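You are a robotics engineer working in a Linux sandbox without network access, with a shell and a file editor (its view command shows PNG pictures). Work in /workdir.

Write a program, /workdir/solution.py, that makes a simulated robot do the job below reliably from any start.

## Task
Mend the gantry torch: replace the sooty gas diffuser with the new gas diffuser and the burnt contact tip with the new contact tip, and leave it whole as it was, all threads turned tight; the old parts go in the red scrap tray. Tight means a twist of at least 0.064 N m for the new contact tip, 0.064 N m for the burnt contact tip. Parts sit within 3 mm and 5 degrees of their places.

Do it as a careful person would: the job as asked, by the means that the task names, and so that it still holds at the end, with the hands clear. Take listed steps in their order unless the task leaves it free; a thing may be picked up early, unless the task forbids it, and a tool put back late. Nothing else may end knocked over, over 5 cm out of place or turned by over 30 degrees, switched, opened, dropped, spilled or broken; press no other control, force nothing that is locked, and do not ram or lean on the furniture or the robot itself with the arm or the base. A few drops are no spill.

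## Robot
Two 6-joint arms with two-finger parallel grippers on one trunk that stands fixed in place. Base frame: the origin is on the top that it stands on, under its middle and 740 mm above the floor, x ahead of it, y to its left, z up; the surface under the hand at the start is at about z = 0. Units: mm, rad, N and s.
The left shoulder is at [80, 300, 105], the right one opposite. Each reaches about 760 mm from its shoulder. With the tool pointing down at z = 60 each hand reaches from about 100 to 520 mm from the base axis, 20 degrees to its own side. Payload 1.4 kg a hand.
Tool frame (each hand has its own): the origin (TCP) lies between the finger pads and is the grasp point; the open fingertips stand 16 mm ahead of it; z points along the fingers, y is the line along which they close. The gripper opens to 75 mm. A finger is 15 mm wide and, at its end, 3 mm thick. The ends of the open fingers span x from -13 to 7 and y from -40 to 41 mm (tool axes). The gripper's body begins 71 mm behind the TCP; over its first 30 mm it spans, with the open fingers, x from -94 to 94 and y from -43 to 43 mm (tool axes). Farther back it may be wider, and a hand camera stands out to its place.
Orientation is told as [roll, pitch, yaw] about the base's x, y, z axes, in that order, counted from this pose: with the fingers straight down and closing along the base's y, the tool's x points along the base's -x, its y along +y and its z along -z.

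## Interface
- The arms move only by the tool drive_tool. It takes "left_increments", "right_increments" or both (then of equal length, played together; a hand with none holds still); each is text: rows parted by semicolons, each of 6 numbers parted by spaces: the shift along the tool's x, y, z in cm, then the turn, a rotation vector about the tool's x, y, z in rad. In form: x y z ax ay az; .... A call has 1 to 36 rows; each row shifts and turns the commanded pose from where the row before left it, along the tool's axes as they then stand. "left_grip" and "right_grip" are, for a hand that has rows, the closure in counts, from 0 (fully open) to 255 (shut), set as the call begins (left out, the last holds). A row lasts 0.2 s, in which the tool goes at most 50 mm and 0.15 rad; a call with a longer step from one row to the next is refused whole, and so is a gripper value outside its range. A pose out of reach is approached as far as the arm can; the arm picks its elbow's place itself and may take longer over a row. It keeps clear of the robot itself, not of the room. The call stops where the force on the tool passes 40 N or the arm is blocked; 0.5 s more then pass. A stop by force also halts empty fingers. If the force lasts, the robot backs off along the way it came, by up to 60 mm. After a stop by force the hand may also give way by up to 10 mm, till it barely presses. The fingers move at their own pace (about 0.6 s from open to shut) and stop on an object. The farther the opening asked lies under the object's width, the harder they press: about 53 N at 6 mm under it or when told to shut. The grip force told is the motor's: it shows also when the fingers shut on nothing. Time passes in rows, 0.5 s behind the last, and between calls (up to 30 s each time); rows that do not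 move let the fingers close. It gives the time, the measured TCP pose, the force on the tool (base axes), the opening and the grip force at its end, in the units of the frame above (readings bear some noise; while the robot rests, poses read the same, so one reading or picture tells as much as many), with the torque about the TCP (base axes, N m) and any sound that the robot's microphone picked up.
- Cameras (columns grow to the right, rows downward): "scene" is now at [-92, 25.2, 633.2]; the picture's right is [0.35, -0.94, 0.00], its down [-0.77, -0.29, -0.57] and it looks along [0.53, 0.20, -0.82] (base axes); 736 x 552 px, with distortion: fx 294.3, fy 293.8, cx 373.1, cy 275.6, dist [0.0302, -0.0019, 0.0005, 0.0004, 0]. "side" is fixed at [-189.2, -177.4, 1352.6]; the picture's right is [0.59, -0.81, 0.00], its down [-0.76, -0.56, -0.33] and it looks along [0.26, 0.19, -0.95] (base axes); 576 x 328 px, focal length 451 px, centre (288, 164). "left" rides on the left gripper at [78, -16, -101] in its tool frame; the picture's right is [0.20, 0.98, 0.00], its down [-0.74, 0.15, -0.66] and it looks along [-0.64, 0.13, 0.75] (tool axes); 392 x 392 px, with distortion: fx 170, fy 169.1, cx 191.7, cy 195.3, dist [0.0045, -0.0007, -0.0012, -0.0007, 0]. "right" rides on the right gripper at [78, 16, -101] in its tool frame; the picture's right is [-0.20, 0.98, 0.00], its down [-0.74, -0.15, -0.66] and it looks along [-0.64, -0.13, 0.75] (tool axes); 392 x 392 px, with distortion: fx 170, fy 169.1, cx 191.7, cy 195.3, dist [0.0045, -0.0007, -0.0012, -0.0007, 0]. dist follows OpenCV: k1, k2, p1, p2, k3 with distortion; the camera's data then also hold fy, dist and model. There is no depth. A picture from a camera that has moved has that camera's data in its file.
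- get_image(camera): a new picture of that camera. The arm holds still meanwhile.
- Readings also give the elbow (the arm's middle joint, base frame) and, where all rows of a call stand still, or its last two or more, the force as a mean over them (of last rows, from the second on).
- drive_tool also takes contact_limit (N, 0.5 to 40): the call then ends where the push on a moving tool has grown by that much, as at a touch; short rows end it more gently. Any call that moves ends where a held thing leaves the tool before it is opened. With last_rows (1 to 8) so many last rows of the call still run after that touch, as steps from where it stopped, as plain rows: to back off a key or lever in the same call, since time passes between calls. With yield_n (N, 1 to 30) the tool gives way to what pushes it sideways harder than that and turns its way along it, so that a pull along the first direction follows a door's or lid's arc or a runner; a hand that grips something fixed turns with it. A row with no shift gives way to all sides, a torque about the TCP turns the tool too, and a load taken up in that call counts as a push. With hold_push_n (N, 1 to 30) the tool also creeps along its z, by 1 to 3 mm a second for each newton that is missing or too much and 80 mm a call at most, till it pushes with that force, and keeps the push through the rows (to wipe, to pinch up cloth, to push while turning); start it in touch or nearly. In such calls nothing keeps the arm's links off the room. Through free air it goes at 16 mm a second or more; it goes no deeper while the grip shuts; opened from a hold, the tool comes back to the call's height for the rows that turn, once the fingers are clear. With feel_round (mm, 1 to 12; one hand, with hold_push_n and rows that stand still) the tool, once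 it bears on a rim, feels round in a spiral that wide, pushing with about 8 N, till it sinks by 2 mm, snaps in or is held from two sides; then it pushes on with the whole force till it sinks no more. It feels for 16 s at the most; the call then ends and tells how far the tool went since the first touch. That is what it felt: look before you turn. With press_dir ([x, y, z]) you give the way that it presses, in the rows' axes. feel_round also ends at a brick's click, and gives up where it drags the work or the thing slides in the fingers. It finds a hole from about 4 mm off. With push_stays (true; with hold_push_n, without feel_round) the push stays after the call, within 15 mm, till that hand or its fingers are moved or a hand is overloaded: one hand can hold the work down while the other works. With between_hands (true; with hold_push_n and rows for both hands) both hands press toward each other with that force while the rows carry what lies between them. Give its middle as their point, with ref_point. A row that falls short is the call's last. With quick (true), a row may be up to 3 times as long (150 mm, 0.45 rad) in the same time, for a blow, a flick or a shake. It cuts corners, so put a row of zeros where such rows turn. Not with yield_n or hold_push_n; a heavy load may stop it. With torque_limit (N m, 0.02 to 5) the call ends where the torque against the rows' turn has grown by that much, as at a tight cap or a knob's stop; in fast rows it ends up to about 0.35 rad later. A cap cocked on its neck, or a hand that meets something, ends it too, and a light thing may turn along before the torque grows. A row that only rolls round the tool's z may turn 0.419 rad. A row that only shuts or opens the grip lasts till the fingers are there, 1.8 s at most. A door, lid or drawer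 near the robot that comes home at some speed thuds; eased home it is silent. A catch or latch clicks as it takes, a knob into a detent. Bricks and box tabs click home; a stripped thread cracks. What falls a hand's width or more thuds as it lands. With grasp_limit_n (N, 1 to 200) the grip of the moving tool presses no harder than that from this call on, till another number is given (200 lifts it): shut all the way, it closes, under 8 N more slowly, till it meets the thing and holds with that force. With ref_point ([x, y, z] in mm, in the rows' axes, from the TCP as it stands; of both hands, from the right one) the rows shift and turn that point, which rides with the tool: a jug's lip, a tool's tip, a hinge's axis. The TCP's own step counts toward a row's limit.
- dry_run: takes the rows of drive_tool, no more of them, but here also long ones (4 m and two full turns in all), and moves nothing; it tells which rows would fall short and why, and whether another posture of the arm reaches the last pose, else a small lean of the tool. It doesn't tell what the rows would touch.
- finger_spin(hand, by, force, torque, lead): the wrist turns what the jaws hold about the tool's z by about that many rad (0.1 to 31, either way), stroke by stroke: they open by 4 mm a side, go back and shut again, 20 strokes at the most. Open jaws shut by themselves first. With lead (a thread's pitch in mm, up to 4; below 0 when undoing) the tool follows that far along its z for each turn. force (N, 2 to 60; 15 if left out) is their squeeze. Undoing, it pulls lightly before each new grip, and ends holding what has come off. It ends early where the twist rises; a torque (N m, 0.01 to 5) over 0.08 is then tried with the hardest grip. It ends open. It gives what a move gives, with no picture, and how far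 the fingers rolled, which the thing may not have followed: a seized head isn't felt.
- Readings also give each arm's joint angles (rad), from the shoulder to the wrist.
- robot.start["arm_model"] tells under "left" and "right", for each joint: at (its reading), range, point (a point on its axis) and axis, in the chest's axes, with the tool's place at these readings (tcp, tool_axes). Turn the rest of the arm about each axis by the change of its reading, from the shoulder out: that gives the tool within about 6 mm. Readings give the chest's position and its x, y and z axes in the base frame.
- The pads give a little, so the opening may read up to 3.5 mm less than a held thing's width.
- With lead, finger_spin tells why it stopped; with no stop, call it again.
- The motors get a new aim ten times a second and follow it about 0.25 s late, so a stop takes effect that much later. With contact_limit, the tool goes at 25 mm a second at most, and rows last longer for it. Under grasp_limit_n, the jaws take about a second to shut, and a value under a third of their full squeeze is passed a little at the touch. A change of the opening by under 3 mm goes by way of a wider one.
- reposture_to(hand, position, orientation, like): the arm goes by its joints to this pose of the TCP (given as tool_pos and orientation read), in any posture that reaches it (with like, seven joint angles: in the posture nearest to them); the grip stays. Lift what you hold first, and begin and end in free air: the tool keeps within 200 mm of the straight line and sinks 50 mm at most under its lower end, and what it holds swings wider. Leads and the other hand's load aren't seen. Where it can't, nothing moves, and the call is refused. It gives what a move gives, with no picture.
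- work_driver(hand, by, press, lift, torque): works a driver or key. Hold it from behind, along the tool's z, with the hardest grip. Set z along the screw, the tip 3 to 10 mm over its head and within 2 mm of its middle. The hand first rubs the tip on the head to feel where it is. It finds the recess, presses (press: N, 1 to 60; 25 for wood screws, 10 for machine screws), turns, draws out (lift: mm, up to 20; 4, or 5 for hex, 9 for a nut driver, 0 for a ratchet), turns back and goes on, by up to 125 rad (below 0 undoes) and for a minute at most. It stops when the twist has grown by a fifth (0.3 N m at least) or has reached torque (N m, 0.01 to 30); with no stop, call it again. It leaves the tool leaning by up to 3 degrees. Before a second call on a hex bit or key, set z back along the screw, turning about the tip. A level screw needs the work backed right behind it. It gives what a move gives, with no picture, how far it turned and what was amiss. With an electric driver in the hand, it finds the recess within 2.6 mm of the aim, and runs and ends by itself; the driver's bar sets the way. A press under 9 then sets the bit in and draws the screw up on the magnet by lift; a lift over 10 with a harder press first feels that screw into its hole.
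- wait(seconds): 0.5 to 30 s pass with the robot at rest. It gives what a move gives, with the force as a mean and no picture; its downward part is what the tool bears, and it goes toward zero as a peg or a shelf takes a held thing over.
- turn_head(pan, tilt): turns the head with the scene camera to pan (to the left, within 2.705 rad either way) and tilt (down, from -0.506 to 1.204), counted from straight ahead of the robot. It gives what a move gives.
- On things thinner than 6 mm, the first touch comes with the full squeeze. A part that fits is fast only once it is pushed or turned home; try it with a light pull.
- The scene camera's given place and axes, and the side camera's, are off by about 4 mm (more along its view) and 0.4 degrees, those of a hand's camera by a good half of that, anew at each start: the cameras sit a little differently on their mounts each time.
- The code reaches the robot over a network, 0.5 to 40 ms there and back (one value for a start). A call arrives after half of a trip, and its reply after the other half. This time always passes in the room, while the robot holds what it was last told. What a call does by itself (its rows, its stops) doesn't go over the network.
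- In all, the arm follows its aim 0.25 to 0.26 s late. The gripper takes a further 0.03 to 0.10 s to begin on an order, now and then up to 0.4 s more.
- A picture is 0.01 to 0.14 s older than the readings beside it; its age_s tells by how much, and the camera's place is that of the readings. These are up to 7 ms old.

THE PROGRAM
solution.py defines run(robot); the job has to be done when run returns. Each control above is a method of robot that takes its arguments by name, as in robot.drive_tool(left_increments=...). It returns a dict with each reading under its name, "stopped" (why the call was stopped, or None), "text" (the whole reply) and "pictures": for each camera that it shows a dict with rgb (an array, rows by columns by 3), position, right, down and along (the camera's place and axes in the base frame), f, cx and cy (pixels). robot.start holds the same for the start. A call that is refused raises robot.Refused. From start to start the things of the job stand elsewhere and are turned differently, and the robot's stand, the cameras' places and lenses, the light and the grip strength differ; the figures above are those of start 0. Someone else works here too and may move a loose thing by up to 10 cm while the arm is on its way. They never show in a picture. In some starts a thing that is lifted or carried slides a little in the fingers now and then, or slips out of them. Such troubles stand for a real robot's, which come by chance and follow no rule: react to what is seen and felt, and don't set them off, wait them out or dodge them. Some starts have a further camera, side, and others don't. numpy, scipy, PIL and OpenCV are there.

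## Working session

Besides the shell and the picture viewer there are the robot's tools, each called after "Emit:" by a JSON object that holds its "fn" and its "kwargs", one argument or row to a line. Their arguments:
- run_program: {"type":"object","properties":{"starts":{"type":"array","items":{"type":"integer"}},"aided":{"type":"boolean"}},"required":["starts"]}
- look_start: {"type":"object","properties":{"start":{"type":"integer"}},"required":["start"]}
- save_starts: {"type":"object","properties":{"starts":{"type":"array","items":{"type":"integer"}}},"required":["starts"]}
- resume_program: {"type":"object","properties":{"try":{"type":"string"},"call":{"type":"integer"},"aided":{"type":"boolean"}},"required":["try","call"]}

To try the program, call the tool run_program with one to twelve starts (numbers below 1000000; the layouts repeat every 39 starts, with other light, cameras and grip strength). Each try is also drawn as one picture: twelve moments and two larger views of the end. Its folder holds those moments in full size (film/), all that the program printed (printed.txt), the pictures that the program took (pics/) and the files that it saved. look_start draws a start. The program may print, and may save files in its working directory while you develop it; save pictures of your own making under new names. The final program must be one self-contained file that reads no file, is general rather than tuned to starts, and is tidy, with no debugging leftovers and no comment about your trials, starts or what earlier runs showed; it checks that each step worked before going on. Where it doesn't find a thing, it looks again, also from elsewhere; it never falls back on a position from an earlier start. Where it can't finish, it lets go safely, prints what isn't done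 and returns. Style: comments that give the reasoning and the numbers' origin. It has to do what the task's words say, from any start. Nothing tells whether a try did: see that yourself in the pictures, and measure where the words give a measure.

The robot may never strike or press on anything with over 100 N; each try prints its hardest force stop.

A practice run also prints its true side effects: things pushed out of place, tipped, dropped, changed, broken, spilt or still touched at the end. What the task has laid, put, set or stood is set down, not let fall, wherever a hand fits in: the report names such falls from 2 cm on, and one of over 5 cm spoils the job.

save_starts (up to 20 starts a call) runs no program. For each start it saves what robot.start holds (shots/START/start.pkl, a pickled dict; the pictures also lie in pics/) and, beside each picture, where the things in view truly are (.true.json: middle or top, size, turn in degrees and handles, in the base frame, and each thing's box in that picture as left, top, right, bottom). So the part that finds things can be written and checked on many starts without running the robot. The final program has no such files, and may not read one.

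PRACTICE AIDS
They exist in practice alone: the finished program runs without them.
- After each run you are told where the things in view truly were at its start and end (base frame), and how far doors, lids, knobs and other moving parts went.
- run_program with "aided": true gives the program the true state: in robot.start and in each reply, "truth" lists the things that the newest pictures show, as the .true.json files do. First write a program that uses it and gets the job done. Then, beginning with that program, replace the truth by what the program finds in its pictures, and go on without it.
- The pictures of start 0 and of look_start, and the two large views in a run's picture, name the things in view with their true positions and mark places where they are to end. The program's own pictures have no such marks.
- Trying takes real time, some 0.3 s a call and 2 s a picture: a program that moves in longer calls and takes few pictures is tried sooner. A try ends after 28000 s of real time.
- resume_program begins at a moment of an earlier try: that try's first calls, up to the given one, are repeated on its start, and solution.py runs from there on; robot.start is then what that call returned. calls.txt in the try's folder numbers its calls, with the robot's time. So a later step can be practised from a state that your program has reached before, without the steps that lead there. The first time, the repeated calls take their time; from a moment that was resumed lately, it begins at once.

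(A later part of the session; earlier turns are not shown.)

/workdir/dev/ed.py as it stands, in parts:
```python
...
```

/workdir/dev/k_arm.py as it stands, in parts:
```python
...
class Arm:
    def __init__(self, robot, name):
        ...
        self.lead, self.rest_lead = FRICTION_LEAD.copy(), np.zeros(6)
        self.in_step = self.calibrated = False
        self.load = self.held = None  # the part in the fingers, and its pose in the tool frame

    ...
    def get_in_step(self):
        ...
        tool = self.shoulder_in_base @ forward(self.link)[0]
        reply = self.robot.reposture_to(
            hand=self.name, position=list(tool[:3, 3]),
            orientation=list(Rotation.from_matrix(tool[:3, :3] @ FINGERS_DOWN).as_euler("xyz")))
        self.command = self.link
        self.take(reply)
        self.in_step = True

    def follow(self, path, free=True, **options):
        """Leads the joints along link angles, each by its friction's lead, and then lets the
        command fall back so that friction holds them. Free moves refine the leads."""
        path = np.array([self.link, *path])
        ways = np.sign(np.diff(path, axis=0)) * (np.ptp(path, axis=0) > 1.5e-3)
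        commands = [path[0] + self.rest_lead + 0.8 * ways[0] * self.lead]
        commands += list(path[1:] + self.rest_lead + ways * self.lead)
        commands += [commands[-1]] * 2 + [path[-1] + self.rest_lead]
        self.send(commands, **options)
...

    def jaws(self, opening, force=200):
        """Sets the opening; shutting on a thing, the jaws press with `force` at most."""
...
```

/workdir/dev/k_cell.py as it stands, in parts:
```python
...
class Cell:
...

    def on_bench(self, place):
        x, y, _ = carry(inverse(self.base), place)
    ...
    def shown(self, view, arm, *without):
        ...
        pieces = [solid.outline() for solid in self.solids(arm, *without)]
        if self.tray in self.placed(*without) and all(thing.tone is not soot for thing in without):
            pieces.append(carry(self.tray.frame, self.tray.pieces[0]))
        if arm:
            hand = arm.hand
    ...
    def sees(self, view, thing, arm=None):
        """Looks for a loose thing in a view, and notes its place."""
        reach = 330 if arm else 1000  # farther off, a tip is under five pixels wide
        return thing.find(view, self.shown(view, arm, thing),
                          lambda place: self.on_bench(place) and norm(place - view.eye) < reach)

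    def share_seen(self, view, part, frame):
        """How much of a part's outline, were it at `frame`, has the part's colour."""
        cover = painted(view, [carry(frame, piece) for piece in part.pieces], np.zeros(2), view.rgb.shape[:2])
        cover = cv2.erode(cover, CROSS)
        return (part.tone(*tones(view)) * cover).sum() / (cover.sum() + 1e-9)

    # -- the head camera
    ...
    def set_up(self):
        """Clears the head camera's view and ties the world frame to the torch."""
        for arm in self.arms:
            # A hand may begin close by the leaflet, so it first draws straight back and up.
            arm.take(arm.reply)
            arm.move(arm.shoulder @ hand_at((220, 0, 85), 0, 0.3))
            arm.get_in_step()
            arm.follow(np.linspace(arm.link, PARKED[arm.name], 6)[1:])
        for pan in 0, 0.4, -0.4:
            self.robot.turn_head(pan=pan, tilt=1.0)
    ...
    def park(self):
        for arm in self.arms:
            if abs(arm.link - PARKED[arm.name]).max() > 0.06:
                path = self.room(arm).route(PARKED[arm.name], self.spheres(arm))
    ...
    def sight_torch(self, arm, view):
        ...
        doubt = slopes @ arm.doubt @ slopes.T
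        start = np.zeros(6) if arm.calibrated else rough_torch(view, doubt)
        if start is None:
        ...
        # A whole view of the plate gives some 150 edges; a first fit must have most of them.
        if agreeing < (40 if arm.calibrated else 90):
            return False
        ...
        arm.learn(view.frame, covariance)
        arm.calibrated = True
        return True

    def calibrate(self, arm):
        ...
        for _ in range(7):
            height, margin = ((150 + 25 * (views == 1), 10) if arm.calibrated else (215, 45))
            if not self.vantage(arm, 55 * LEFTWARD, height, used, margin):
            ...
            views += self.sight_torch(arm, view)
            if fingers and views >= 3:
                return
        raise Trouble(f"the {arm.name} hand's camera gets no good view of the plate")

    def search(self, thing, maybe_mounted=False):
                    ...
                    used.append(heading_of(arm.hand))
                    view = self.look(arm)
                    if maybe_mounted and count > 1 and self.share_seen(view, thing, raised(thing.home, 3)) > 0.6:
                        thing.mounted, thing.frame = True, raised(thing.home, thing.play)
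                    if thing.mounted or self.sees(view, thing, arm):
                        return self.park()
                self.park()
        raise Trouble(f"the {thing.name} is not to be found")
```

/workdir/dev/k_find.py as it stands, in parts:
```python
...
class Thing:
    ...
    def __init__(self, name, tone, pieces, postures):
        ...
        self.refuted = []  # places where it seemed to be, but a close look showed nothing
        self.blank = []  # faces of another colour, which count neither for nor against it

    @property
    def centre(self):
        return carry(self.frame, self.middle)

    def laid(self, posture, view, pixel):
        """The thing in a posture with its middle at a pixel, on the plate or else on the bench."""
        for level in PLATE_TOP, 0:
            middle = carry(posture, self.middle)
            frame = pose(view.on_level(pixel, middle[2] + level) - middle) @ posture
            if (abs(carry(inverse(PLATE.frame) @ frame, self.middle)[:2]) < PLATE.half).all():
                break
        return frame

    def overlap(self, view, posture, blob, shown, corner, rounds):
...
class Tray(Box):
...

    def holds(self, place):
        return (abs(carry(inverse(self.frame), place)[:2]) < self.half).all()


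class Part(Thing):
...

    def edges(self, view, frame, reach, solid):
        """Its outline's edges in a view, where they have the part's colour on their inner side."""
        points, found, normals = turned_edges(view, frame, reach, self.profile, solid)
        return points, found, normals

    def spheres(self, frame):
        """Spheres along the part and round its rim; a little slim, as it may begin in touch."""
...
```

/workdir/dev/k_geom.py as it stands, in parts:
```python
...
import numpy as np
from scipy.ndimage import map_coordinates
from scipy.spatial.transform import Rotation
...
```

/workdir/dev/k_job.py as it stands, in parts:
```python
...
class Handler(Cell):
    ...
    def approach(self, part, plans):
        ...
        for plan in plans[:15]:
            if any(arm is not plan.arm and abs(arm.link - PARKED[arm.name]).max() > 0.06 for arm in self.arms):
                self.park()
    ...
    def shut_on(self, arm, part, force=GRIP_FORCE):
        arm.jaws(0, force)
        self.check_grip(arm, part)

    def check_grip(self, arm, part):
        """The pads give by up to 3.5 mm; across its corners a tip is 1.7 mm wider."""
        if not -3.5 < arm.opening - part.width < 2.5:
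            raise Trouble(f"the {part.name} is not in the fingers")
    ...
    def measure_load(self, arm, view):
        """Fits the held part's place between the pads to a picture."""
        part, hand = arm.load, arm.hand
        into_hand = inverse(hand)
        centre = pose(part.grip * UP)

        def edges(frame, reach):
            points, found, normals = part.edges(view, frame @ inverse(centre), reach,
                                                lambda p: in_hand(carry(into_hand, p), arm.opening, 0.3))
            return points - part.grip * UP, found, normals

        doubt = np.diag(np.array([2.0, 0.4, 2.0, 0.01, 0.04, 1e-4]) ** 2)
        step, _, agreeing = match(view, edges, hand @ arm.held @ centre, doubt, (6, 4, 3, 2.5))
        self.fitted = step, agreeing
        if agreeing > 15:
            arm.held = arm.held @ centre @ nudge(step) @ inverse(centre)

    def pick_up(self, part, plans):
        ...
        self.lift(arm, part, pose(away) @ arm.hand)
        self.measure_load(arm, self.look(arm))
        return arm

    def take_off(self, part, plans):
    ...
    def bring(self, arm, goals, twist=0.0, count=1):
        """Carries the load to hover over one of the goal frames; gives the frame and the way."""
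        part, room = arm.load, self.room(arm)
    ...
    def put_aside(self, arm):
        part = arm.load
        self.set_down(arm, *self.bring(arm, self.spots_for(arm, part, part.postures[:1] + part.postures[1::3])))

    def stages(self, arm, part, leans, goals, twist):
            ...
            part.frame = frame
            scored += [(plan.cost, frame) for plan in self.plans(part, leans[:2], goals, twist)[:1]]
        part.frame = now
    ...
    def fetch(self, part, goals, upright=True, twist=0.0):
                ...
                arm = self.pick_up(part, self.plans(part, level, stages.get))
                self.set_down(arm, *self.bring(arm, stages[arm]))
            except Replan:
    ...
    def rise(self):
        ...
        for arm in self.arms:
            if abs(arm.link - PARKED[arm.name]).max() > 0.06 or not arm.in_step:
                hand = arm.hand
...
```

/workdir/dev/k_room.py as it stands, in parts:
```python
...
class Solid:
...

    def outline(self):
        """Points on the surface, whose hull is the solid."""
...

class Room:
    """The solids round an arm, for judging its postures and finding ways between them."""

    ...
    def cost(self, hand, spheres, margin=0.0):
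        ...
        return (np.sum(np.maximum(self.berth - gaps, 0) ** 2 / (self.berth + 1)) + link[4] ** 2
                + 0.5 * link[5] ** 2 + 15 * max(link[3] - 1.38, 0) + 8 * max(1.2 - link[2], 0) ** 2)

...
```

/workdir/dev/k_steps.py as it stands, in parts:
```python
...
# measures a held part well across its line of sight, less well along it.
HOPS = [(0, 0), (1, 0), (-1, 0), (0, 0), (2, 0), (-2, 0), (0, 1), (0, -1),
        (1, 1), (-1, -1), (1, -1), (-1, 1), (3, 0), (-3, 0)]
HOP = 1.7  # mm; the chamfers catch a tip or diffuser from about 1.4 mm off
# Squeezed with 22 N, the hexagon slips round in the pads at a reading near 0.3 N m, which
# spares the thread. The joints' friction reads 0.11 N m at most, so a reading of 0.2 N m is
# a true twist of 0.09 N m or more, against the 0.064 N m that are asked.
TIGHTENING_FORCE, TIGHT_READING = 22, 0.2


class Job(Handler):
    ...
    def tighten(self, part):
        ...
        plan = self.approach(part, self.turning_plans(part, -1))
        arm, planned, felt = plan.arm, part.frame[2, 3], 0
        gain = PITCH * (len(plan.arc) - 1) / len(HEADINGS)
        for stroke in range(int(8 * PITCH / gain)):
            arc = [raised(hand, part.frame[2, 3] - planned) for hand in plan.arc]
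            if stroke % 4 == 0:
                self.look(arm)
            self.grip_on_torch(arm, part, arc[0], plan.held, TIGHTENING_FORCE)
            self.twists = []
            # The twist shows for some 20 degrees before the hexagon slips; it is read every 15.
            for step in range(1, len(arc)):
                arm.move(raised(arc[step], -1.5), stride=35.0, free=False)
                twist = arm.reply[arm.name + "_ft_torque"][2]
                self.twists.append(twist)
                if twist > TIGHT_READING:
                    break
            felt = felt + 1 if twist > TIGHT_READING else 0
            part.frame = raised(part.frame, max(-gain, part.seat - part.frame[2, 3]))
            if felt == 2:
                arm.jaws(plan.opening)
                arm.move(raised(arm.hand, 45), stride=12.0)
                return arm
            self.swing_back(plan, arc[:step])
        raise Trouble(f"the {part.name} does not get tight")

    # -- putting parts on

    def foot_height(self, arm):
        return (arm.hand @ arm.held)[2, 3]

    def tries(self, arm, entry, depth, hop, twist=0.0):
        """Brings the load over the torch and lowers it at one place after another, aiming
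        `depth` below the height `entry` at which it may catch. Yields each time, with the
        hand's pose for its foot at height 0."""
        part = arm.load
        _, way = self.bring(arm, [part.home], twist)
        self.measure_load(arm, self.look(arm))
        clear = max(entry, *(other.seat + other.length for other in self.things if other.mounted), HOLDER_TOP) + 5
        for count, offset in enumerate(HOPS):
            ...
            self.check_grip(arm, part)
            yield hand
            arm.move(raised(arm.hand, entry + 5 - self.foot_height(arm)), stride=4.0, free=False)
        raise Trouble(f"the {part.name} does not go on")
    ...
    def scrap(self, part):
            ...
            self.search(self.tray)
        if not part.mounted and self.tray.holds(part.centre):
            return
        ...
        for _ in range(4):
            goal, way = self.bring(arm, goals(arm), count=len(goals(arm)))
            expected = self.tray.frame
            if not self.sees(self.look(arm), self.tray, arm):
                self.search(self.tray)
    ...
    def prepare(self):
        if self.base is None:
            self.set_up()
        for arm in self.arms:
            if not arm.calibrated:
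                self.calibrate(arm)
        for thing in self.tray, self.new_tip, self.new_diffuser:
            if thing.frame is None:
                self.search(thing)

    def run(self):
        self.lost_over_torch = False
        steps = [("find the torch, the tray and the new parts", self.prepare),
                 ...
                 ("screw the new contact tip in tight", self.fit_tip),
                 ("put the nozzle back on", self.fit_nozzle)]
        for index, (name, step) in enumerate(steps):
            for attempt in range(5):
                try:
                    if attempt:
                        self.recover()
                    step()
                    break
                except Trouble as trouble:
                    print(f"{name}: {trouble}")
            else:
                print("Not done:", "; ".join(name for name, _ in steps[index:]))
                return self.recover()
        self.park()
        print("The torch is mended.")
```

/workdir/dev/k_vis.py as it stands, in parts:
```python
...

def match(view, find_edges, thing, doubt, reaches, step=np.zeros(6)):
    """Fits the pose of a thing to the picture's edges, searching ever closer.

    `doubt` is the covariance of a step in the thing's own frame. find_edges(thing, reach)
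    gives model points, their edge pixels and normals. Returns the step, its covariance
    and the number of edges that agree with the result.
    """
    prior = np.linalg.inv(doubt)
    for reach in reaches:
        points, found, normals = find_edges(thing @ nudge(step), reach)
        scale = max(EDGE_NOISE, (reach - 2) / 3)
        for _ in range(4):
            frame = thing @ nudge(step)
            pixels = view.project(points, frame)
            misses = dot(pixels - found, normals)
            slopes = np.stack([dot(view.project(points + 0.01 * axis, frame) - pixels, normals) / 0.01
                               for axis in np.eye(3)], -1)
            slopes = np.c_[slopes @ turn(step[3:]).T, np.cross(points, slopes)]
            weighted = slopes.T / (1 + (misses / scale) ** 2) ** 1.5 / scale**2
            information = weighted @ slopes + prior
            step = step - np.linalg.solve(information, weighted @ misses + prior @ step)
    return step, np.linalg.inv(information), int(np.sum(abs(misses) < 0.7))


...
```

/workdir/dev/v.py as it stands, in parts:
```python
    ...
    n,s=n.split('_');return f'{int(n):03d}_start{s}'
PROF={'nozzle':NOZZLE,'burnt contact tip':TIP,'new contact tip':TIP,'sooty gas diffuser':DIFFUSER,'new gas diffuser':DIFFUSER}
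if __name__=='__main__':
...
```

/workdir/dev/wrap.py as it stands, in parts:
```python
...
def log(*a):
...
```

View /workdir/pics/s.png

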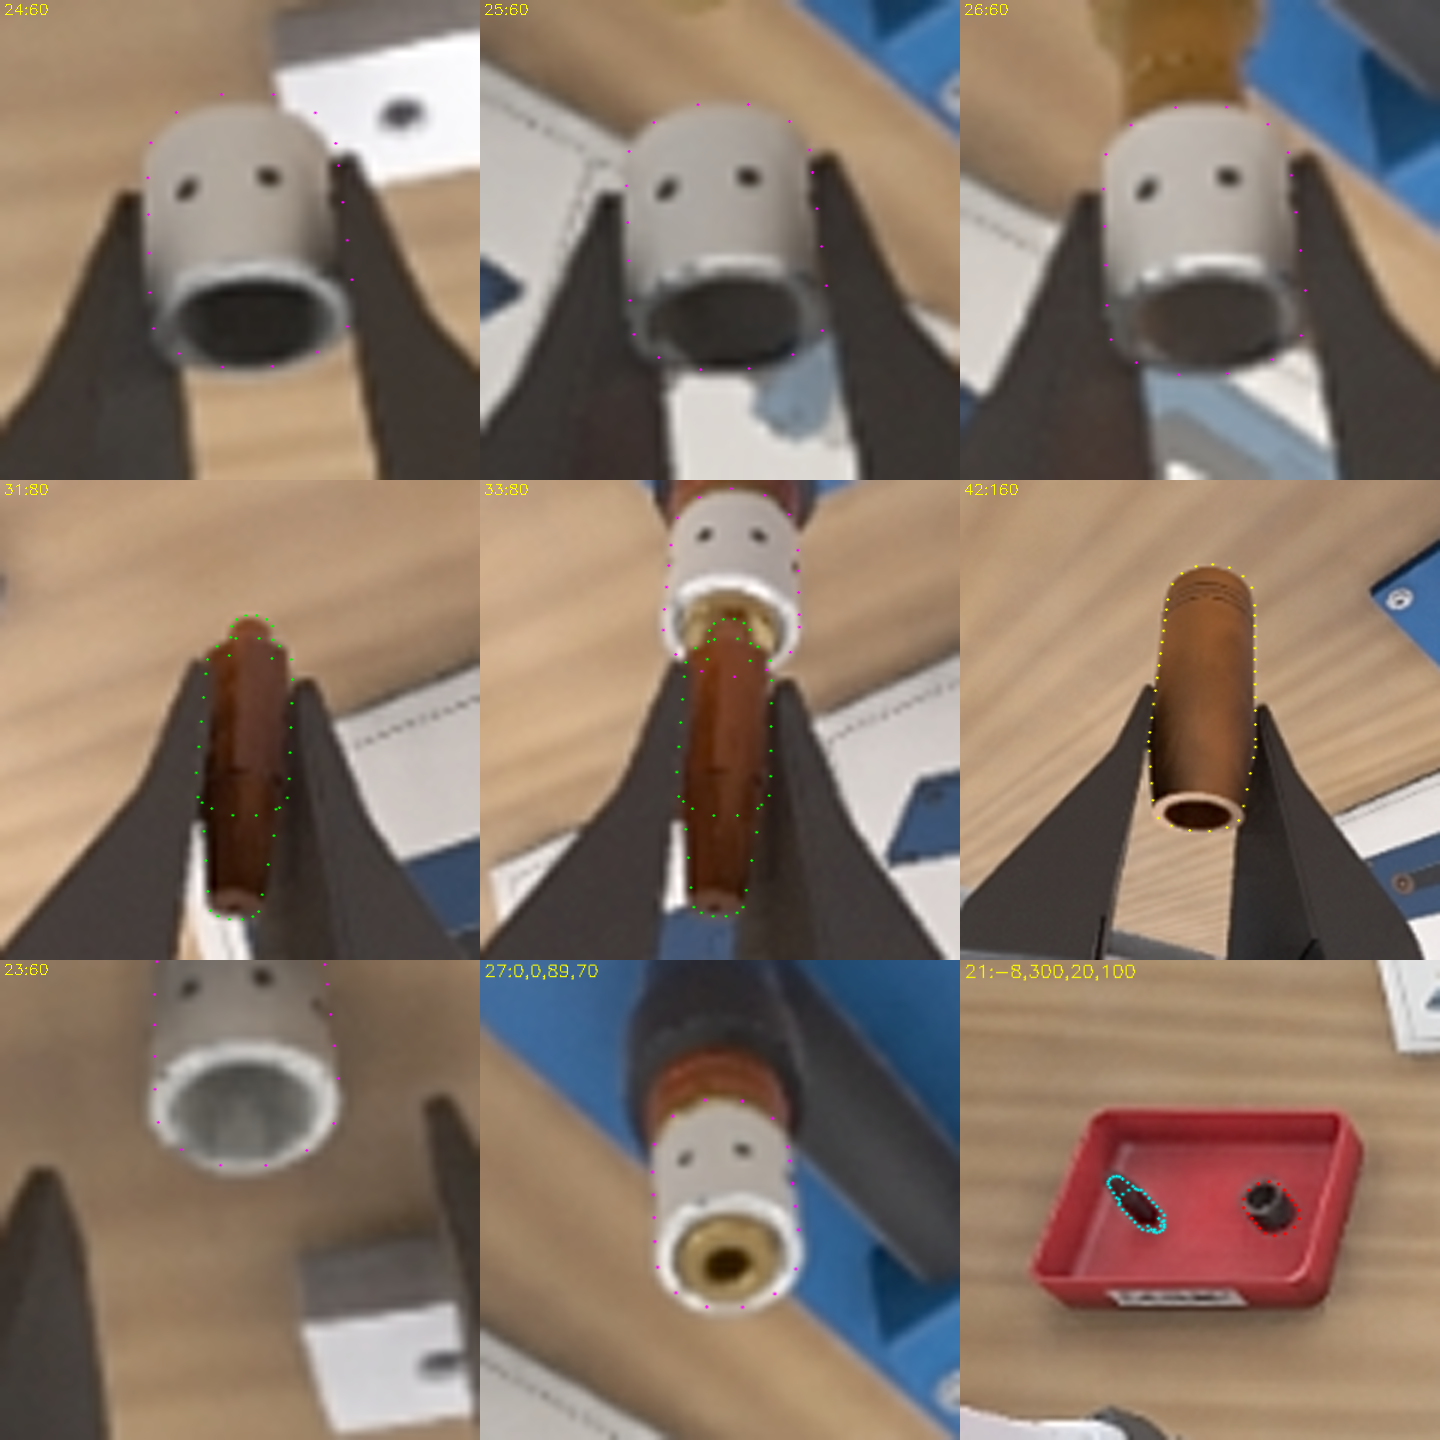

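```bash
cd /workdir/dev; cat > e.py <<'E'
from ed import rep
rep('k_vis.py','''def match(view, find_edges, thing, doubt, reaches, step=np.zeros(6)):
    """Fits the pose of a thing to the picture's edges, searching ever closer.

    `doubt` is the covariance of a step in the thing's own frame. find_edges(thing, reach)
    gives model points, their edge pixels and normals. Returns the step, its covariance
    and the number of edges that agree with the result.
    """
    prior = np.linalg.inv(doubt)
    for reach in reaches:
        points, found, normals = find_edges(thing @ nudge(step), reach)
        scale = max(EDGE_NOISE, (reach - 2) / 3)
        for _ in range(4):
            frame = thing @ nudge(step)
            pixels = view.project(points, frame)
            misses = dot(pixels - found, normals)
            slopes = np.stack([dot(view.project(points + 0.01 * axis, frame) - pixels, normals) / 0.01
                               for axis in np.eye(3)], -1)
            slopes = np.c_[slopes @ turn(step[3:]).T, np.cross(points, slopes)]
            weighted = slopes.T / (1 + (misses / scale) ** 2) ** 1.5 / scale**2
            information = weighted @ slopes + prior
            step = step - np.linalg.solve(information, weighted @ misses + prior @ step)
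    return step, np.linalg.inv(information), int(np.sum(abs(misses) < 0.7))
''','''def match(view, find_edges, thing, doubt, reaches, step=np.zeros(6), blur=1e-3):
    """Fits the pose of a thing to the picture's edges, searching ever closer.

    `doubt` is the covariance of a step in the thing's own frame. find_edges(thing, reach)
    gives model points, their edge pixels and normals. All edges may lie some `blur` pixels
    too far out or in, lest a small thing's seeming size be taken for its distance. Returns
    the step, its covariance and the number of edges that agree with the result.
    """
    prior, state = np.linalg.inv(block_diag(doubt, blur**2)), np.r_[step, 0]
    for reach in reaches:
        points, found, normals = find_edges(thing @ nudge(state[:6]), reach)
        scale = max(EDGE_NOISE, (reach - 2) / 3)
        for _ in range(4):
            frame = thing @ nudge(state[:6])
            pixels = view.project(points, frame)
            misses = dot(pixels - found, normals) + state[6]
            slopes = np.stack([dot(view.project(points + 0.01 * axis, frame) - pixels, normals) / 0.01
                               for axis in np.eye(3)], -1)
            slopes = np.c_[slopes @ turn(state[3:6]).T, np.cross(points, slopes), np.ones(len(points))]
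            weighted = slopes.T / (1 + (misses / scale) ** 2) ** 1.5 / scale**2
            information = weighted @ slopes + prior
            state = state - np.linalg.solve(information, weighted @ misses + prior @ state)
    return state[:6], np.linalg.inv(information)[:6, :6], int(np.sum(abs(misses) < 0.7))
''')
rep('k_geom.py','from scipy.ndimage','from scipy.linalg import block_diag\nfrom scipy.ndimage')
E
python3 e.py; cat > t9.py <<'E'
from v import *
np.set_printoptions(precision=1,suppress=True,linewidth=200)
from cam import truth
print({k:v.get('size') for k,v in truth(0).items()})
G={'nozzle':52,'new contact tip':20,'new gas diffuser':13}
for r in sys.argv[1:]:
  L=load(runs(r));first={}
  for i,l in enumerate(L):
    if l['load'] in G:
        n=l['load'];v=unrec(l);t=l['truth'].get({'nozzle':'long copper nozzle'}.get(n,n));hand=l['hand'];ih=inverse(hand);c=pose(G[n]*UP)
        if i==0 or L[i-1]['load']!=n:first=l['held']
        prof=PROF[n];mid=UP*prof[-1][0]/2
        def edges(frame,reach):
            p,f,nn=turned_edges(v,frame@inverse(c),reach,prof,lambda p:in_hand(carry(ih,p),l['opening'],.3));return p-G[n]*UP,f,nn
        f0=hand@first
        tl=lambda f:np.degrees(np.arccos(f[2,2]))
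        o=[i,n,'true tilt',t and t[2],'prior',t and (carry(f0,mid)-t[0])@f0[:3,:3],'%.1f'%tl(f0)]
        for blur in 1e-3,.7:
            s,_,k=match(v,edges,f0@c,np.diag(np.array([1.5,.4,1.2,.01,.04,1e-4])**2),(6,4,3,2.5),blur=blur);f=f0@c@nudge(s)@inverse(c)
            o+=['|',s*[1,1,1,57,57,57],k,t and (carry(f,mid)-t[0])@f0[:3,:3],'%.1f'%tl(f)]
        print(*o)
E
OMP_NUM_THREADS=1 python3 t9.py 21_0
```

```text
{'new gas diffuser': [20.0, 20.0, 20.0], 'new contact tip': [13.0, 11.0, 45.0], 'long copper nozzle': [28.0, 28.0, 76.0], 'scrap': [124.0, 94.0], 'red scrap tray': [130.0, 100.0, 32.0], 'leaflet': [420.0, 193.0, 265.0]}
24 new gas diffuser true tilt 1 prior [-1.864 -0.343  0.033] 0.7 | [ 2.744 -0.773 -1.368 -0.225  1.372 -0.   ] 32 [ 0.808 -1.127 -1.335] 0.8 | [ 0.388 -0.444  0.513 -0.102  1.206 -0.   ] 32 [-1.539 -0.792  0.546] 0.7
25 new gas diffuser true tilt 2 prior [ 1.156  0.195 -1.674] 2.3 | [ 1.397 -0.531  0.195 -0.103  1.701 -0.   ] 30 [ 2.464 -0.341 -1.477] 0.7 | [ 0.477 -0.48   0.895 -0.097  1.177 -0.   ] 30 [ 1.571 -0.29  -0.778] 1.2
26 new gas diffuser true tilt 1 prior [ 0.669  0.197 -1.2  ] 1.3 | [ 1.381 -0.494  0.243 -0.2    2.057 -0.   ] 26 [ 1.942 -0.308 -0.955] 0.8 | [ 0.513 -0.446  0.913 -0.208  1.552  0.   ] 26 [ 1.101 -0.26  -0.286] 0.3
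31 new contact tip true tilt 1 prior [0.366 0.021 0.228] 1.2 | [-0.295 -0.03   0.357 -0.382 -2.053 -0.   ] 24 [-0.019  0.007  0.584] 1.0 | [-0.007 -0.027  0.199 -0.324 -2.184 -0.   ] 24 [0.263 0.007 0.425] 1.1
32 new contact tip true tilt 3 prior [-0.147 -0.258  1.099] 3.2 | [-0.056 -0.049  0.024 -0.252 -2.485  0.   ] 23 [-0.312 -0.296  1.12 ] 0.7 | [ 0.002 -0.057 -0.007 -0.265 -2.738  0.   ] 24 [-0.265 -0.302  1.089] 0.5
33 new contact tip true tilt 4 prior [-0.278  0.337  1.527] 4.4 | [-0.248  0.012 -0.091 -0.283 -0.459 -0.   ] 17 [-0.546  0.362  1.436] 3.9 | [ 0.029 -0.01  -0.474 -0.299 -1.885  0.   ] 18 [-0.332  0.34   1.051] 2.5
42 nozzle true tilt 1 prior [ 0.629  0.715 -0.759] 0.8 | [-1.147 -0.319  0.459  0.024 -2.524  0.   ] 113 [ 0.101  0.402 -0.287] 1.8 | [ 0.812 -0.064 -0.779 -0.056 -1.603  0.   ] 106 [ 1.835  0.637 -1.533] 0.9
46 nozzle true tilt 1 prior [ 0.615 -0.029 -0.432] 1.1 | [-1.143 -0.187 -0.388  0.706 -1.95  -0.   ] 103 [-0.049 -0.044 -0.81 ] 1.0 | [ 0.253 -0.008 -1.32   0.71  -1.421 -0.   ] 103 [ 1.217  0.137 -1.746] 0.6
47 nozzle true tilt 2 prior [ 0.562 -0.117 -0.118] 2.3 | [-0.448  0.042 -0.579  0.37  -1.274  0.   ] 91 [ 0.427  0.017 -0.693] 1.0 | [-0.142  0.048 -0.858  0.463 -1.285  0.   ] 92 [ 0.736  0.045 -0.972] 0.9
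48 nozzle true tilt 3 prior [ 0.764 -0.48   0.366] 2.9 | [-0.338 -0.065 -0.127  0.446 -0.728 -0.   ] 91 [ 0.605 -0.436  0.241] 2.1 | [ 0.217  0.022 -0.504  0.43  -0.562  0.   ] 91 [ 1.12  -0.352 -0.138] 2.3
```

```bash
cd /workdir/dev; cat > e.py <<'E'
from ed import rep
rep('k_arm.py',
'''        self.in_step = self.calibrated = False''','''        self.in_step = self.sighted = self.calibrated = False''',
'''        reply = self.robot.reposture_to(
            hand=self.name, position=list(tool[:3, 3]),
            orientation=list(Rotation.from_matrix(tool[:3, :3] @ FINGERS_DOWN).as_euler("xyz")))
        self.command = self.link
        self.take(reply)
        self.in_step = True
''','''        self.in_step = True
        try:
            reply = self.robot.reposture_to(
                hand=self.name, position=list(tool[:3, 3]),
                orientation=list(Rotation.from_matrix(tool[:3, :3] @ FINGERS_DOWN).as_euler("xyz")))
        except self.robot.Refused:
            return  # what is left of the difference is learnt as the lead at rest
        self.command = self.link
        self.take(reply)
''',
'''    def jaws(self, opening, force=200):''','''    def holds(self, part):
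        """The pads give by up to 3.5 mm; across its corners a tip is 1.7 mm wider."""
        return -3.5 < self.opening - part.width < 2.5

    def jaws(self, opening, force=200):''')
rep('k_room.py','''+ 0.5 * link[5] ** 2 + 15 * max(link[3] - 1.38, 0) +''','''+ 0.5 * link[5] ** 2 + 300 * max(link[3] - 1.32, 0) ** 2 +''',
'''class Room:
''','''def is_parked(arm):
    return abs(arm.link - PARKED[arm.name]).max() < 0.06


class Room:
''')
rep('k_find.py','''        """The thing in a posture with its middle at a pixel, on the plate or else on the bench."""
        for level in PLATE_TOP, 0:
            middle = carry(posture, self.middle)
            frame = pose(view.on_level(pixel, middle[2] + level) - middle) @ posture
            if (abs(carry(inverse(PLATE.frame) @ frame, self.middle)[:2]) < PLATE.half).all():
                break
        return frame
''','''        """The thing in a posture with its middle at a pixel, on the highest floor that is there."""
        middle = carry(posture, self.middle)
        for floor in self.floors:
            place = view.on_level(pixel, middle[2] + floor.high)
            if floor.spans(place):
                break
        return pose(place - middle) @ posture
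''','''        self.blank = []''','''        self.floors = [BENCH]  # what it may rest on, from the highest down
        self.blank = []''',
'''    def holds(self, place):
        return (abs(carry(inverse(self.frame), place)[:2]) < self.half).all()
''','''    @property
    def floor(self):
        return Solid(self.frame, 0, self.FLOOR, self.half)
''','''    def edges(self, view, frame, reach, solid):
        """Its outline's edges in a view, where they have the part's colour on their inner side."""
        points, found, normals = turned_edges(view, frame, reach, self.profile, solid)
        return points, found, normals

''','''    def fit_outline(self, view, arm, frame, spread):
        """Fits the outline, but for what the hand hides. `spread` is the doubt of a step about
        the gripped point. Gives the new frame and the number of edges that agree."""
        into_hand, centre = inverse(arm.hand), pose(self.grip * UP)

        def edges(moved, reach):
            points, found, normals = turned_edges(view, moved @ inverse(centre), reach, self.profile,
                                                  lambda p: in_hand(carry(into_hand, p), arm.opening, 0.3))
            return points - self.grip * UP, found, normals

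        step, _, agreeing = match(view, edges, frame @ centre, np.diag(np.r_[spread, 1e-4] ** 2), (8, 6, 4, 3, 2.5), blur=0.7)
        return frame @ centre @ nudge(step) @ inverse(centre), agreeing

''')
rep('k_room.py','''    def outline(self):''','''    def spans(self, place):
        return (abs(carry(inverse(self.frame), place)[:2]) < self.half).all()

    def outline(self):''')
rep('k_cell.py','''        reach = 330 if arm else 1000  # farther off, a tip is under five pixels wide
        return thing.find(view, self.shown(view, arm, thing),
                          lambda place: self.on_bench(place) and norm(place - view.eye) < reach)
''','''        reach = 330 if arm else 1000  # farther off, a tip is under five pixels wide
        if isinstance(thing, Part):
            thing.floors = [PLATE, *[tray.floor for tray in self.placed() if tray is self.tray], BENCH]
        before, riders = thing.frame, [part for part in self.things if thing is self.tray and self.in_tray(part)]
        found = thing.find(view, self.shown(view, arm, thing, *riders),
                           lambda place: self.on_bench(place) and norm(place - view.eye) < reach)
        for part in riders:
            part.frame = pose((thing.frame - before)[:3, 3]) @ part.frame
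        return found
''','''    def on_bench(self, place):''','''    def in_tray(self, part):
        return (isinstance(part, Part) and part.frame is not None and self.tray.frame is not None
                and self.tray.floor.spans(part.centre))

    def on_bench(self, place):''',
'''        if self.tray in self.placed(*without) and all(thing.tone is not soot for thing in without):
            pieces.append(carry(self.tray.frame, self.tray.pieces[0]))
''','''        if self.tray in self.placed(*without) and all(thing.tone is not soot for thing in without):
            pieces.append(carry(self.tray.frame, self.tray.pieces[0]))
''',
'''            if abs(arm.link - PARKED[arm.name]).max() > 0.06:''','''            if not is_parked(arm):''',
'''np.zeros(6) if arm.calibrated else''','''np.zeros(6) if arm.sighted else''',
'''(40 if arm.calibrated else 90)''','''(40 if arm.sighted else 90)''',
'''        arm.calibrated = True
''','''        arm.sighted = True
''','''10) if arm.calibrated else''','''10) if arm.sighted else''',
'''            if fingers and views >= 3:
''','''            if fingers and views >= 3:
                arm.calibrated = True
''')
rep('k_job.py','''arm is not plan.arm and abs(arm.link - PARKED[arm.name]).max() > 0.06 for''','''arm is not plan.arm and not is_parked(arm) for''',
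'''            if abs(arm.link - PARKED[arm.name]).max() > 0.06 or not arm.in_step:''','''            if not (is_parked(arm) and arm.in_step):''',
'''        """The pads give by up to 3.5 mm; across its corners a tip is 1.7 mm wider."""
        if not -3.5 < arm.opening - part.width < 2.5:''','''        if not arm.holds(part):''',
'''        """Fits the held part's place between the pads to a picture."""
        part, hand = arm.load, arm.hand
        into_hand = inverse(hand)
        centre = pose(part.grip * UP)

        def edges(frame, reach):
            points, found, normals = part.edges(view, frame @ inverse(centre), reach,
                                                lambda p: in_hand(carry(into_hand, p), arm.opening, 0.3))
            return points - part.grip * UP, found, normals

        doubt = np.diag(np.array([2.0, 0.4, 2.0, 0.01, 0.04, 1e-4]) ** 2)
        step, _, agreeing = match(view, edges, hand @ arm.held @ centre, doubt, (6, 4, 3, 2.5))
        self.fitted = step, agreeing
        if agreeing > 15:
            arm.held = arm.held @ centre @ nudge(step) @ inverse(centre)
''','''        """Fits the held part's place between the pads, where it may have slid. One picture tells
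        its tilt only to some 0.05 rad, so a change of tilt is believed from 0.09 rad on."""
        before = arm.hand @ arm.held
        frame, agreeing = arm.load.fit_outline(view, arm, before, (2.0, 0.4, 3.0, 0.005, 0.1))
        if norm(frame[:3, 2] - before[:3, 2]) < 0.09:
            frame, agreeing = arm.load.fit_outline(view, arm, before, (1.2, 0.4, 2.5, 0.005, 0.005))
        self.fitted = step_of(inverse(before) @ frame), agreeing
        if agreeing > 15:
            arm.held = inverse(arm.hand) @ frame
''','''        self.measure_load(arm, self.look(arm))
        return arm
''','''        return arm
''',
'''        """Carries the load to hover over one of the goal frames; gives the frame and the way."""''',
'''        """Carries the load to hover over one of the goal frames; gives the frame, the way and a view."""''',
'''                    self.check_grip(arm, part)
                    return goal, way
''','''                    self.check_grip(arm, part)
                    view = self.look(arm)
                    self.measure_load(arm, view)
                    return goal, way, view
''',
'''self.set_down(arm, *self.bring(arm, self.spots_for(arm, part, part.postures[:1] + part.postures[1::3])))''',
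'''self.set_down(arm, *self.bring(arm, self.spots_for(arm, part, part.postures[:1] + part.postures[1::3]))[:2])''',
'''self.set_down(arm, *self.bring(arm, stages[arm]))''','''self.set_down(arm, *self.bring(arm, stages[arm])[:2])''',
'''leans[:2], goals''','''leans[:3], goals''')
rep('k_steps.py',
'''# Squeezed with 22 N, the hexagon slips round in the pads at a reading near 0.3 N m, which
# spares the thread. The joints' friction reads 0.11 N m at most, so a reading of 0.2 N m is
# a true twist of 0.09 N m or more, against the 0.064 N m that are asked.
TIGHTENING_FORCE, TIGHT_READING = 22, 0.2
''','''# Squeezed with 22 N, the hexagon slips round in the pads near 0.3 N m, which spares the
# thread. The twist is read to about 0.03 N m, so one that reads 0.17 N m over the joints'
# friction is well above the 0.064 N m that are asked.
TIGHTENING_FORCE, TIGHT_TWIST = 22, 0.17
''',
'''        arm, planned, felt = plan.arm, part.frame[2, 3], 0
        gain = PITCH * (len(plan.arc) - 1) / len(HEADINGS)
        for stroke in range(int(8 * PITCH / gain)):
            arc = [raised(hand, part.frame[2, 3] - planned) for hand in plan.arc]
            if stroke % 4 == 0:
                self.look(arm)
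            self.grip_on_torch(arm, part, arc[0], plan.held, TIGHTENING_FORCE)
            self.twists = []
            # The twist shows for some 20 degrees before the hexagon slips; it is read every 15.
            for step in range(1, len(arc)):
                arm.move(raised(arc[step], -1.5), stride=35.0, free=False)
                twist = arm.reply[arm.name + "_ft_torque"][2]
                self.twists.append(twist)
                if twist > TIGHT_READING:
                    break
            felt = felt + 1 if twist > TIGHT_READING else 0
            part.frame = raised(part.frame, max(-gain, part.seat - part.frame[2, 3]))
            if felt == 2:
                arm.jaws(plan.opening)
                arm.move(raised(arm.hand, 45), stride=12.0)
                return arm
            self.swing_back(plan, arc[:step])
''','''        arm, planned, felt = plan.arm, part.frame[2, 3], 0
        gain = PITCH * (len(plan.arc) - 1) / len(HEADINGS)

        def twist_at(hand):
            arm.move(hand, stride=35.0, free=False)
            return arm.reply[arm.name + "_ft_torque"][2]

        self.look(arm)
        arm.move(plan.arc[0], stride=10.0)
        friction = max(np.mean([twist_at(hand) for hand in plan.arc[1:]]), 0.03)  # with open jaws
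        self.friction = friction
        self.swing_back(plan, plan.arc[:-1])
        for stroke in range(int(8 * PITCH / gain)):
            arc = [raised(hand, part.frame[2, 3] - planned) for hand in plan.arc]
            if stroke % 4 == 3:
                self.look(arm)
            overdue = stroke * gain > part.play + 1  # then the pads may be slipping early
            self.grip_on_torch(arm, part, arc[0], plan.held, TIGHTENING_FORCE * (1.6 if overdue else 1))
            self.twists = []
            if part.frame[2, 3] > part.seat + 1.2:
                step = len(arc) - 1
                arm.move(*[raised(hand, -1.5) for hand in arc[1:]], stride=35.0, free=False)
            else:  # the twist shows for some 20 degrees before the hexagon slips; it is read every 15
                for step in range(1, len(arc)):
                    twist = twist_at(raised(arc[step], -1.5)) - friction
                    self.twists.append(round(twist, 2))
                    if twist > TIGHT_TWIST:
                        break
                felt = felt + 1 if twist > TIGHT_TWIST else 0
            part.frame = raised(part.frame, max(-gain, part.seat - part.frame[2, 3]))
            if felt == 2:
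                arm.jaws(plan.opening)
                arm.move(raised(arm.hand, 45), stride=12.0)
                return arm
            self.swing_back(plan, arc[:step])
''',
'''        _, way = self.bring(arm, [part.home], twist)
        self.measure_load(arm, self.look(arm))
''','''        _, way, _ = self.bring(arm, [part.home], twist)
''',
'''            yield hand
''','''            stopped_at = self.foot_height(arm)
            yield hand
            if count < 2 and abs(stopped_at - entry) < 4:
                # It stood on the rim, whose height is known. That tells where it sits along the
                # camera's line of sight (doubt 2 mm; the height is felt to 0.5 mm).
                sight = unit(carry(arm.held, part.middle) - arm.mount[:3, 3])
                rise = sight @ hand[2, :3]
                arm.held = pose(sight * (entry - stopped_at) * rise / (rise**2 + (0.5 / 2) ** 2)) @ arm.held
''',
'''HOPS = [(0, 0), (1, 0), (-1, 0), (0, 0), (2, 0),''','''HOPS = [(0, 0), (0, 0), (1, 0), (-1, 0), (0, 0), (2, 0),''',
'''        if not part.mounted and self.tray.holds(part.centre):''','''        if self.in_tray(part):''',
'''            goal, way = self.bring(arm, goals(arm), count=len(goals(arm)))
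            expected = self.tray.frame
            if not self.sees(self.look(arm), self.tray, arm):''','''            goal, way, view = self.bring(arm, goals(arm), count=len(goals(arm)))
            expected = self.tray.frame
            if not self.sees(view, self.tray, arm):''',
'''        view = self.look(arm)
        into_hand = inverse(arm.hand)
        doubt = np.diag(np.array([0.7, 0.7, 6, 0.03, 0.03, 1e-4]) ** 2)
        step, _, agreeing = match(view, lambda frame, reach: part.edges(
            view, frame, reach, lambda p: in_hand(carry(into_hand, p), arm.opening)), raised(part.home, 3), doubt, (8, 6, 4, 3))
        self.fitted = step, agreeing
        part.frame = raised(part.home, max(3 + step[2], 0))
''','''        frame, agreeing = part.fit_outline(self.look(arm), arm, raised(part.home, 3), (0.5, 0.5, 6, 0.01, 0.01))
        self.fitted = step_of(inverse(part.home) @ frame), agreeing
        part.frame = raised(part.home, max(frame[2, 3] - part.seat, 0))
''',
'''        for arm in self.arms:
            near_torch = norm(arm.hand[:2, 3]) < 40
            if abs(arm.link - PARKED[arm.name]).max() > 0.06:
                self.lost_over_torch = near_torch
            if arm.load and not -3.5 < arm.opening - arm.load.width < 2.5:
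                arm.load = None
''','''        if self.base is None:
            return
        reply = self.robot.wait(seconds=1.5)  # jaws that have lost their part are shut by then
        for arm in self.arms:
            arm.take(reply)
            near_torch = norm(arm.hand[:2, 3]) < 40
            if not is_parked(arm):
                self.lost_over_torch = near_torch
            if arm.load and not arm.holds(arm.load):
                arm.load = None
''',
'''        for index, (name, step) in enumerate(steps):
            for attempt in range(5):
                try:
                    if attempt:
                        self.recover()
                    step()
                    break
                except Trouble as trouble:
                    print(f"{name}: {trouble}")
            else:
                print("Not done:", "; ".join(name for name, _ in steps[index:]))
                return self.recover()
        self.park()
        print("The torch is mended.")
''','''        for index, (name, step) in enumerate(steps):
            if not self.attempt(name, step):
                self.attempt("let go safely", self.recover)
                print("Not done:", "; ".join(name for name, _ in steps[index:]))
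                return
        print("The torch is mended.")
''',
'''self.fit_nozzle)]''','''self.fit_nozzle),
                 ("take the hands clear", self.park)]''',
'''    def run(self):
''','''    def attempt(self, name, step):
        for count in range(6):
            try:
                if count:
                    self.recover()
                step()
                return True
            except (Trouble, self.robot.Refused) as trouble:
                print(f"Trouble in the step '{name}': {trouble}")
        return False

    def run(self):
''')
rep('wrap.py',"'%s'%j.twists)","'%s friction %.2f'%(j.twists,j.friction))")
E
python3 e.py; cat > t9.py <<'E'
from v import *
from t7 import make
j=make(0);L=load(runs('21_0'))
for i in 17,21,28:
    l=L[i];v=unrec(l)
    for t in j.things:t.frame=l['things'][t.name];t.mounted=False
    p=j.old_tip;p.frame=None
    import k_find
    o=Thing.overlap
    def ov(s,view,po,blob,*a):
        r=o(s,view,po,blob,*a)
        if a[-1]==5:print(carry(r[0],s.middle),r[1],r[0][2,2],blob.sum())
        return r
    Thing.overlap=ov
    print(j.sees(v,p),p.frame is not None and p.centre);Thing.overlap=o
    u=v.project(np.array([-8,331,25.])).astype(int);print((9.9*soot(*tones(v)))[u[1]-12:u[1]+12:1,u[0]-12:u[0]+12].astype(int)) if i==17 else 0
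E
OMP_NUM_THREADS=1 python3 t9.py;cat > t8.py <<'E'
from t7 import *
np.set_printoptions(precision=2,suppress=True,linewidth=200)
for s in map(int,sys.argv[1:]):
    j=make(s);j.nozzle.frame=None;j.nozzle.mounted=False;j.old_tip.frame=None;j.old_diffuser.frame=None;j.new_diffuser.frame=j.new_diffuser.home
    p=j.new_tip
    a=j.arms[0];room=j.room(a,p)
    for lean in 2.0,2.15,2.3:
        held=held_at(p,lean);print(lean,[int(w.cost) for w in j.ways(room,p,p.frame,held,20)],[int(w.cost) for w in j.ways(room,p,p.frame,held,29)])
    st={a:j.stages(a,p,RAISING_LEANS,lambda a:[p.home],FIRST_TWIST) for a in j.arms}
    for a in j.arms:print(a.name,[(carry(f,p.middle)[:2].round(),int(np.degrees(np.arctan2(f[1,2],f[0,2])))) for f in st[a]])
    print(d(j.plans(p,LYING_LEANS,st.get)))
E
OMP_NUM_THREADS=1 python3 t8.py 1
```

```text
[ -9.1 333.5  26.5] 0.7501440620412301 1.0 42.16286304593086
True [ -9.1 333.5  26.5]
[[0 0 0 0 0 0 0 0 1 1 2 2 2 1 0 0 0 0 0 0 0 0 0 0]
 [0 0 0 0 0 0 0 0 1 1 2 2 2 2 0 0 0 0 0 0 0 0 0 0]
 [0 0 0 0 0 0 0 0 1 0 0 0 0 0 0 0 0 0 0 0 0 0 0 0]
 [0 0 0 0 0 0 0 1 1 0 0 0 0 0 0 0 0 0 0 0 0 0 0 0]
 [0 0 0 0 0 0 0 0 0 0 0 0 0 0 0 0 0 0 0 0 0 0 0 0]
 [0 0 0 0 0 0 0 0 0 0 0 0 0 0 0 0 0 0 0 0 0 0 0 0]
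 [0 0 0 0 0 0 0 0 0 0 0 0 0 0 0 0 0 0 0 0 0 0 0 0]
 [0 0 0 0 0 0 0 0 0 0 0 0 0 0 0 0 0 0 0 0 0 0 0 0]
 [0 0 0 0 0 0 0 2 2 0 0 0 0 0 0 0 0 0 0 0 0 0 0 0]
 [0 0 0 0 0 0 2 4 7 9 0 0 0 0 0 0 0 0 0 0 0 0 0 0]
 [0 0 0 0 0 0 3 9 9 9 9 2 0 0 0 0 0 0 0 0 0 0 0 0]
 [0 0 0 0 0 0 0 7 9 9 9 9 5 0 0 0 0 0 0 0 0 0 0 0]
 [0 0 0 0 0 0 0 0 9 9 9 9 9 6 0 0 0 0 0 0 0 0 0 0]
 [0 0 0 0 0 0 0 0 6 9 9 9 9 9 6 0 0 0 0 0 0 0 0 0]
 [0 0 0 0 0 0 0 0 0 9 9 9 9 9 9 3 0 0 0 0 0 0 0 0]
 [0 0 0 0 0 0 0 0 0 0 9 9 9 9 9 9 3 0 0 0 0 0 0 0]
 [0 0 0 0 0 0 0 0 0 0 0 9 9 9 9 9 9 0 0 0 0 0 0 0]
 [0 0 0 0 0 0 0 0 0 0 0 0 9 9 9 9 9 0 0 0 0 0 0 0]
 [0 0 0 0 0 0 0 0 0 0 0 0 0 9 9 9 9 0 0 0 0 0 0 0]
 [0 0 0 0 0 0 0 0 0 0 0 0 0 0 0 1 2 0 0 0 0 0 0 0]
 [0 0 0 0 0 0 0 0 0 0 0 0 0 0 0 0 0 0 0 0 0 0 0 0]
 [0 0 0 0 0 0 0 0 0 0 0 0 0 0 0 0 0 0 0 0 0 0 0 0]
 [0 0 0 0 0 0 0 0 0 0 0 0 0 0 0 0 0 0 0 0 0 0 0 0]
 [0 0 0 0 0 0 0 0 0 0 0 0 0 0 0 0 0 0 0 0 0 0 0 0]]
[ -9.  333.6  26.5] 0.7616523787098637 1.0 42.32273826003075
True [ -9.  333.6  26.5]
[ -8.8 333.6  26.5] 0.7818707080756786 1.0 42.34585586190224
True [ -8.8 333.6  26.5]
2.0 [] []
2.15 [] []
2.3 [] []
right [(array([-130.,   15.]), -59), (array([-130.,   15.]), -149), (array([-130.,   15.]), 29), (array([-130.,   15.]), 59), (array([-105.,  115.]), -59), (array([-105.,  115.]), -90), (array([-105.,  115.]), 29), (array([-105.,  115.]), -30), (array([-130.,   15.]), 90), (array([-130.,   15.]), 0), (array([-105.,  115.]), -120), (array([-105.,  115.]), 0), (array([-130.,   15.]), -30)]
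left [(array([-105.,   65.]), -120), (array([-105.,   90.]), -120), (array([-105.,   90.]), 119), (array([-105.,   90.]), -90), (array([-105.,   65.]), 29), (array([-105.,   90.]), 29), (array([-105.,   65.]), -90), (array([-105.,   90.]), -59), (array([-105.,   65.]), 0), (array([-105.,   65.]), 119), (array([-105.,   90.]), 0), (array([-105.,   90.]), -30)]
NONE
```

```bash
cd /workdir/dev; cat > t8.py <<'E'
from t7 import *
np.set_printoptions(precision=2,suppress=True,linewidth=200)
j=make(1);j.nozzle.frame=None;j.nozzle.mounted=False;j.old_tip.frame=None;j.old_diffuser.frame=None;j.new_diffuser.frame=j.new_diffuser.home
p=j.new_tip
a=j.arms[0];room=j.room(a,p)
for lean in 2.0,2.15,2.3:
    held=held_at(p,lean);hand=p.frame@inverse(held);sp=np.vstack([hand_spheres('right',20),p.spheres(held)])
    print(lean,room.cost(hand,sp))
    for back in 0,.5,1.7:
        for L in 12,27,50:
            h=pose(L*unit(UP-back*hand[:3,2]))@hand;l=a.angles_for(h);g=room.gaps_at(l,sp);print('  ',back,L,l,g.argmin(),g.min().round(1),g[[15,17,18,23]].round())
E
OMP_NUM_THREADS=1 python3 t8.py
```

```text
2.0 inf
   0 12 [-0.07 -0.29  2.47  0.53 -0.04 -0.09] 18 -4.4 [45. 93. -4.  8.]
   0 27 [-0.07 -0.31  2.43  0.6  -0.04 -0.09] 18 0.4 [ 45. 104.   0.  16.]
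   0 50 [-0.07 -0.34  2.35  0.7  -0.04 -0.09] 18 8.1 [ 45. 123.   8.  37.]
   0.5 12 [-0.07 -0.3   2.48  0.53 -0.04 -0.1 ] 18 -3.0 [43. 92. -3.  6.]
   0.5 27 [-0.07 -0.33  2.44  0.61 -0.04 -0.1 ] 18 3.7 [ 41. 101.   4.  14.]
   0.5 50 [-0.07 -0.37  2.37  0.71 -0.04 -0.1 ] 18 14.5 [ 38. 118.  14.  35.]
   1.7 12 [-0.07 -0.3   2.48  0.53 -0.04 -0.1 ] 18 -1.8 [41. 90. -2.  5.]
   1.7 27 [-0.07 -0.34  2.45  0.61 -0.04 -0.1 ] 18 6.6 [38. 99.  7. 12.]
   1.7 50 [-0.06 -0.4   2.39  0.72 -0.05 -0.1 ] 18 19.9 [ 32. 114.  20.  33.]
2.15 inf
   0 12 [-0.06 -0.44  2.62  0.39 -0.07 -0.1 ] 18 -4.4 [35. 72. -4.  8.]
   0 27 [-0.06 -0.47  2.57  0.46 -0.07 -0.1 ] 18 0.4 [35. 83.  0. 16.]
   0 50 [-0.06 -0.49  2.49  0.57 -0.07 -0.1 ] 18 8.1 [ 35. 101.   8.  37.]
   0.5 12 [-0.05 -0.45  2.62  0.39 -0.07 -0.1 ] 18 -2.6 [33. 70. -3.  5.]
   0.5 27 [-0.05 -0.49  2.58  0.48 -0.07 -0.1 ] 18 4.9 [30. 79.  5. 13.]
   0.5 50 [-0.05 -0.54  2.51  0.59 -0.07 -0.11] 18 16.6 [26. 95. 17. 34.]
   1.7 12 [-0.05 -0.46  2.63  0.4  -0.07 -0.1 ] 18 -1.0 [31. 69. -1.  3.]
   1.7 27 [-0.05 -0.51  2.6   0.48 -0.07 -0.11] 18 8.6 [26. 75.  9. 10.]
   1.7 50 [-0.04 -0.58  2.54  0.61 -0.07 -0.11] 15 18.3 [18. 89. 24. 32.]
2.3 inf
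   0 12 [-0.04 -0.59  2.76  0.25 -0.09 -0.1 ] 18 -4.4 [29. 54. -4.  8.]
   0 27 [-0.04 -0.62  2.71  0.33 -0.09 -0.1 ] 18 0.4 [29. 63.  0. 16.]
   0 50 [-0.04 -0.65  2.62  0.44 -0.09 -0.1 ] 18 8.1 [29. 80.  8. 37.]
   0.5 12 [-0.03 -0.61  2.77  0.26 -0.09 -0.11] 18 -2.1 [26. 51. -2.  5.]
   0.5 27 [-0.03 -0.66  2.72  0.35 -0.1  -0.11] 18 5.9 [23. 58.  6. 12.]
   0.5 50 [-0.02 -0.71  2.65  0.48 -0.1  -0.11] 15 17.6 [18. 72. 19. 34.]
   1.7 12 [-0.03 -0.62  2.77  0.26 -0.1  -0.11] 18 -0.2 [24. 49. -0.  2.]
   1.7 27 [-0.02 -0.69  2.74  0.36 -0.1  -0.11] 23 9.2 [17. 53. 11.  9.]
   1.7 50 [-0.01 -0.77  2.68  0.51 -0.11 -0.12] 15 8.0 [ 8. 64. 27. 29.]
```

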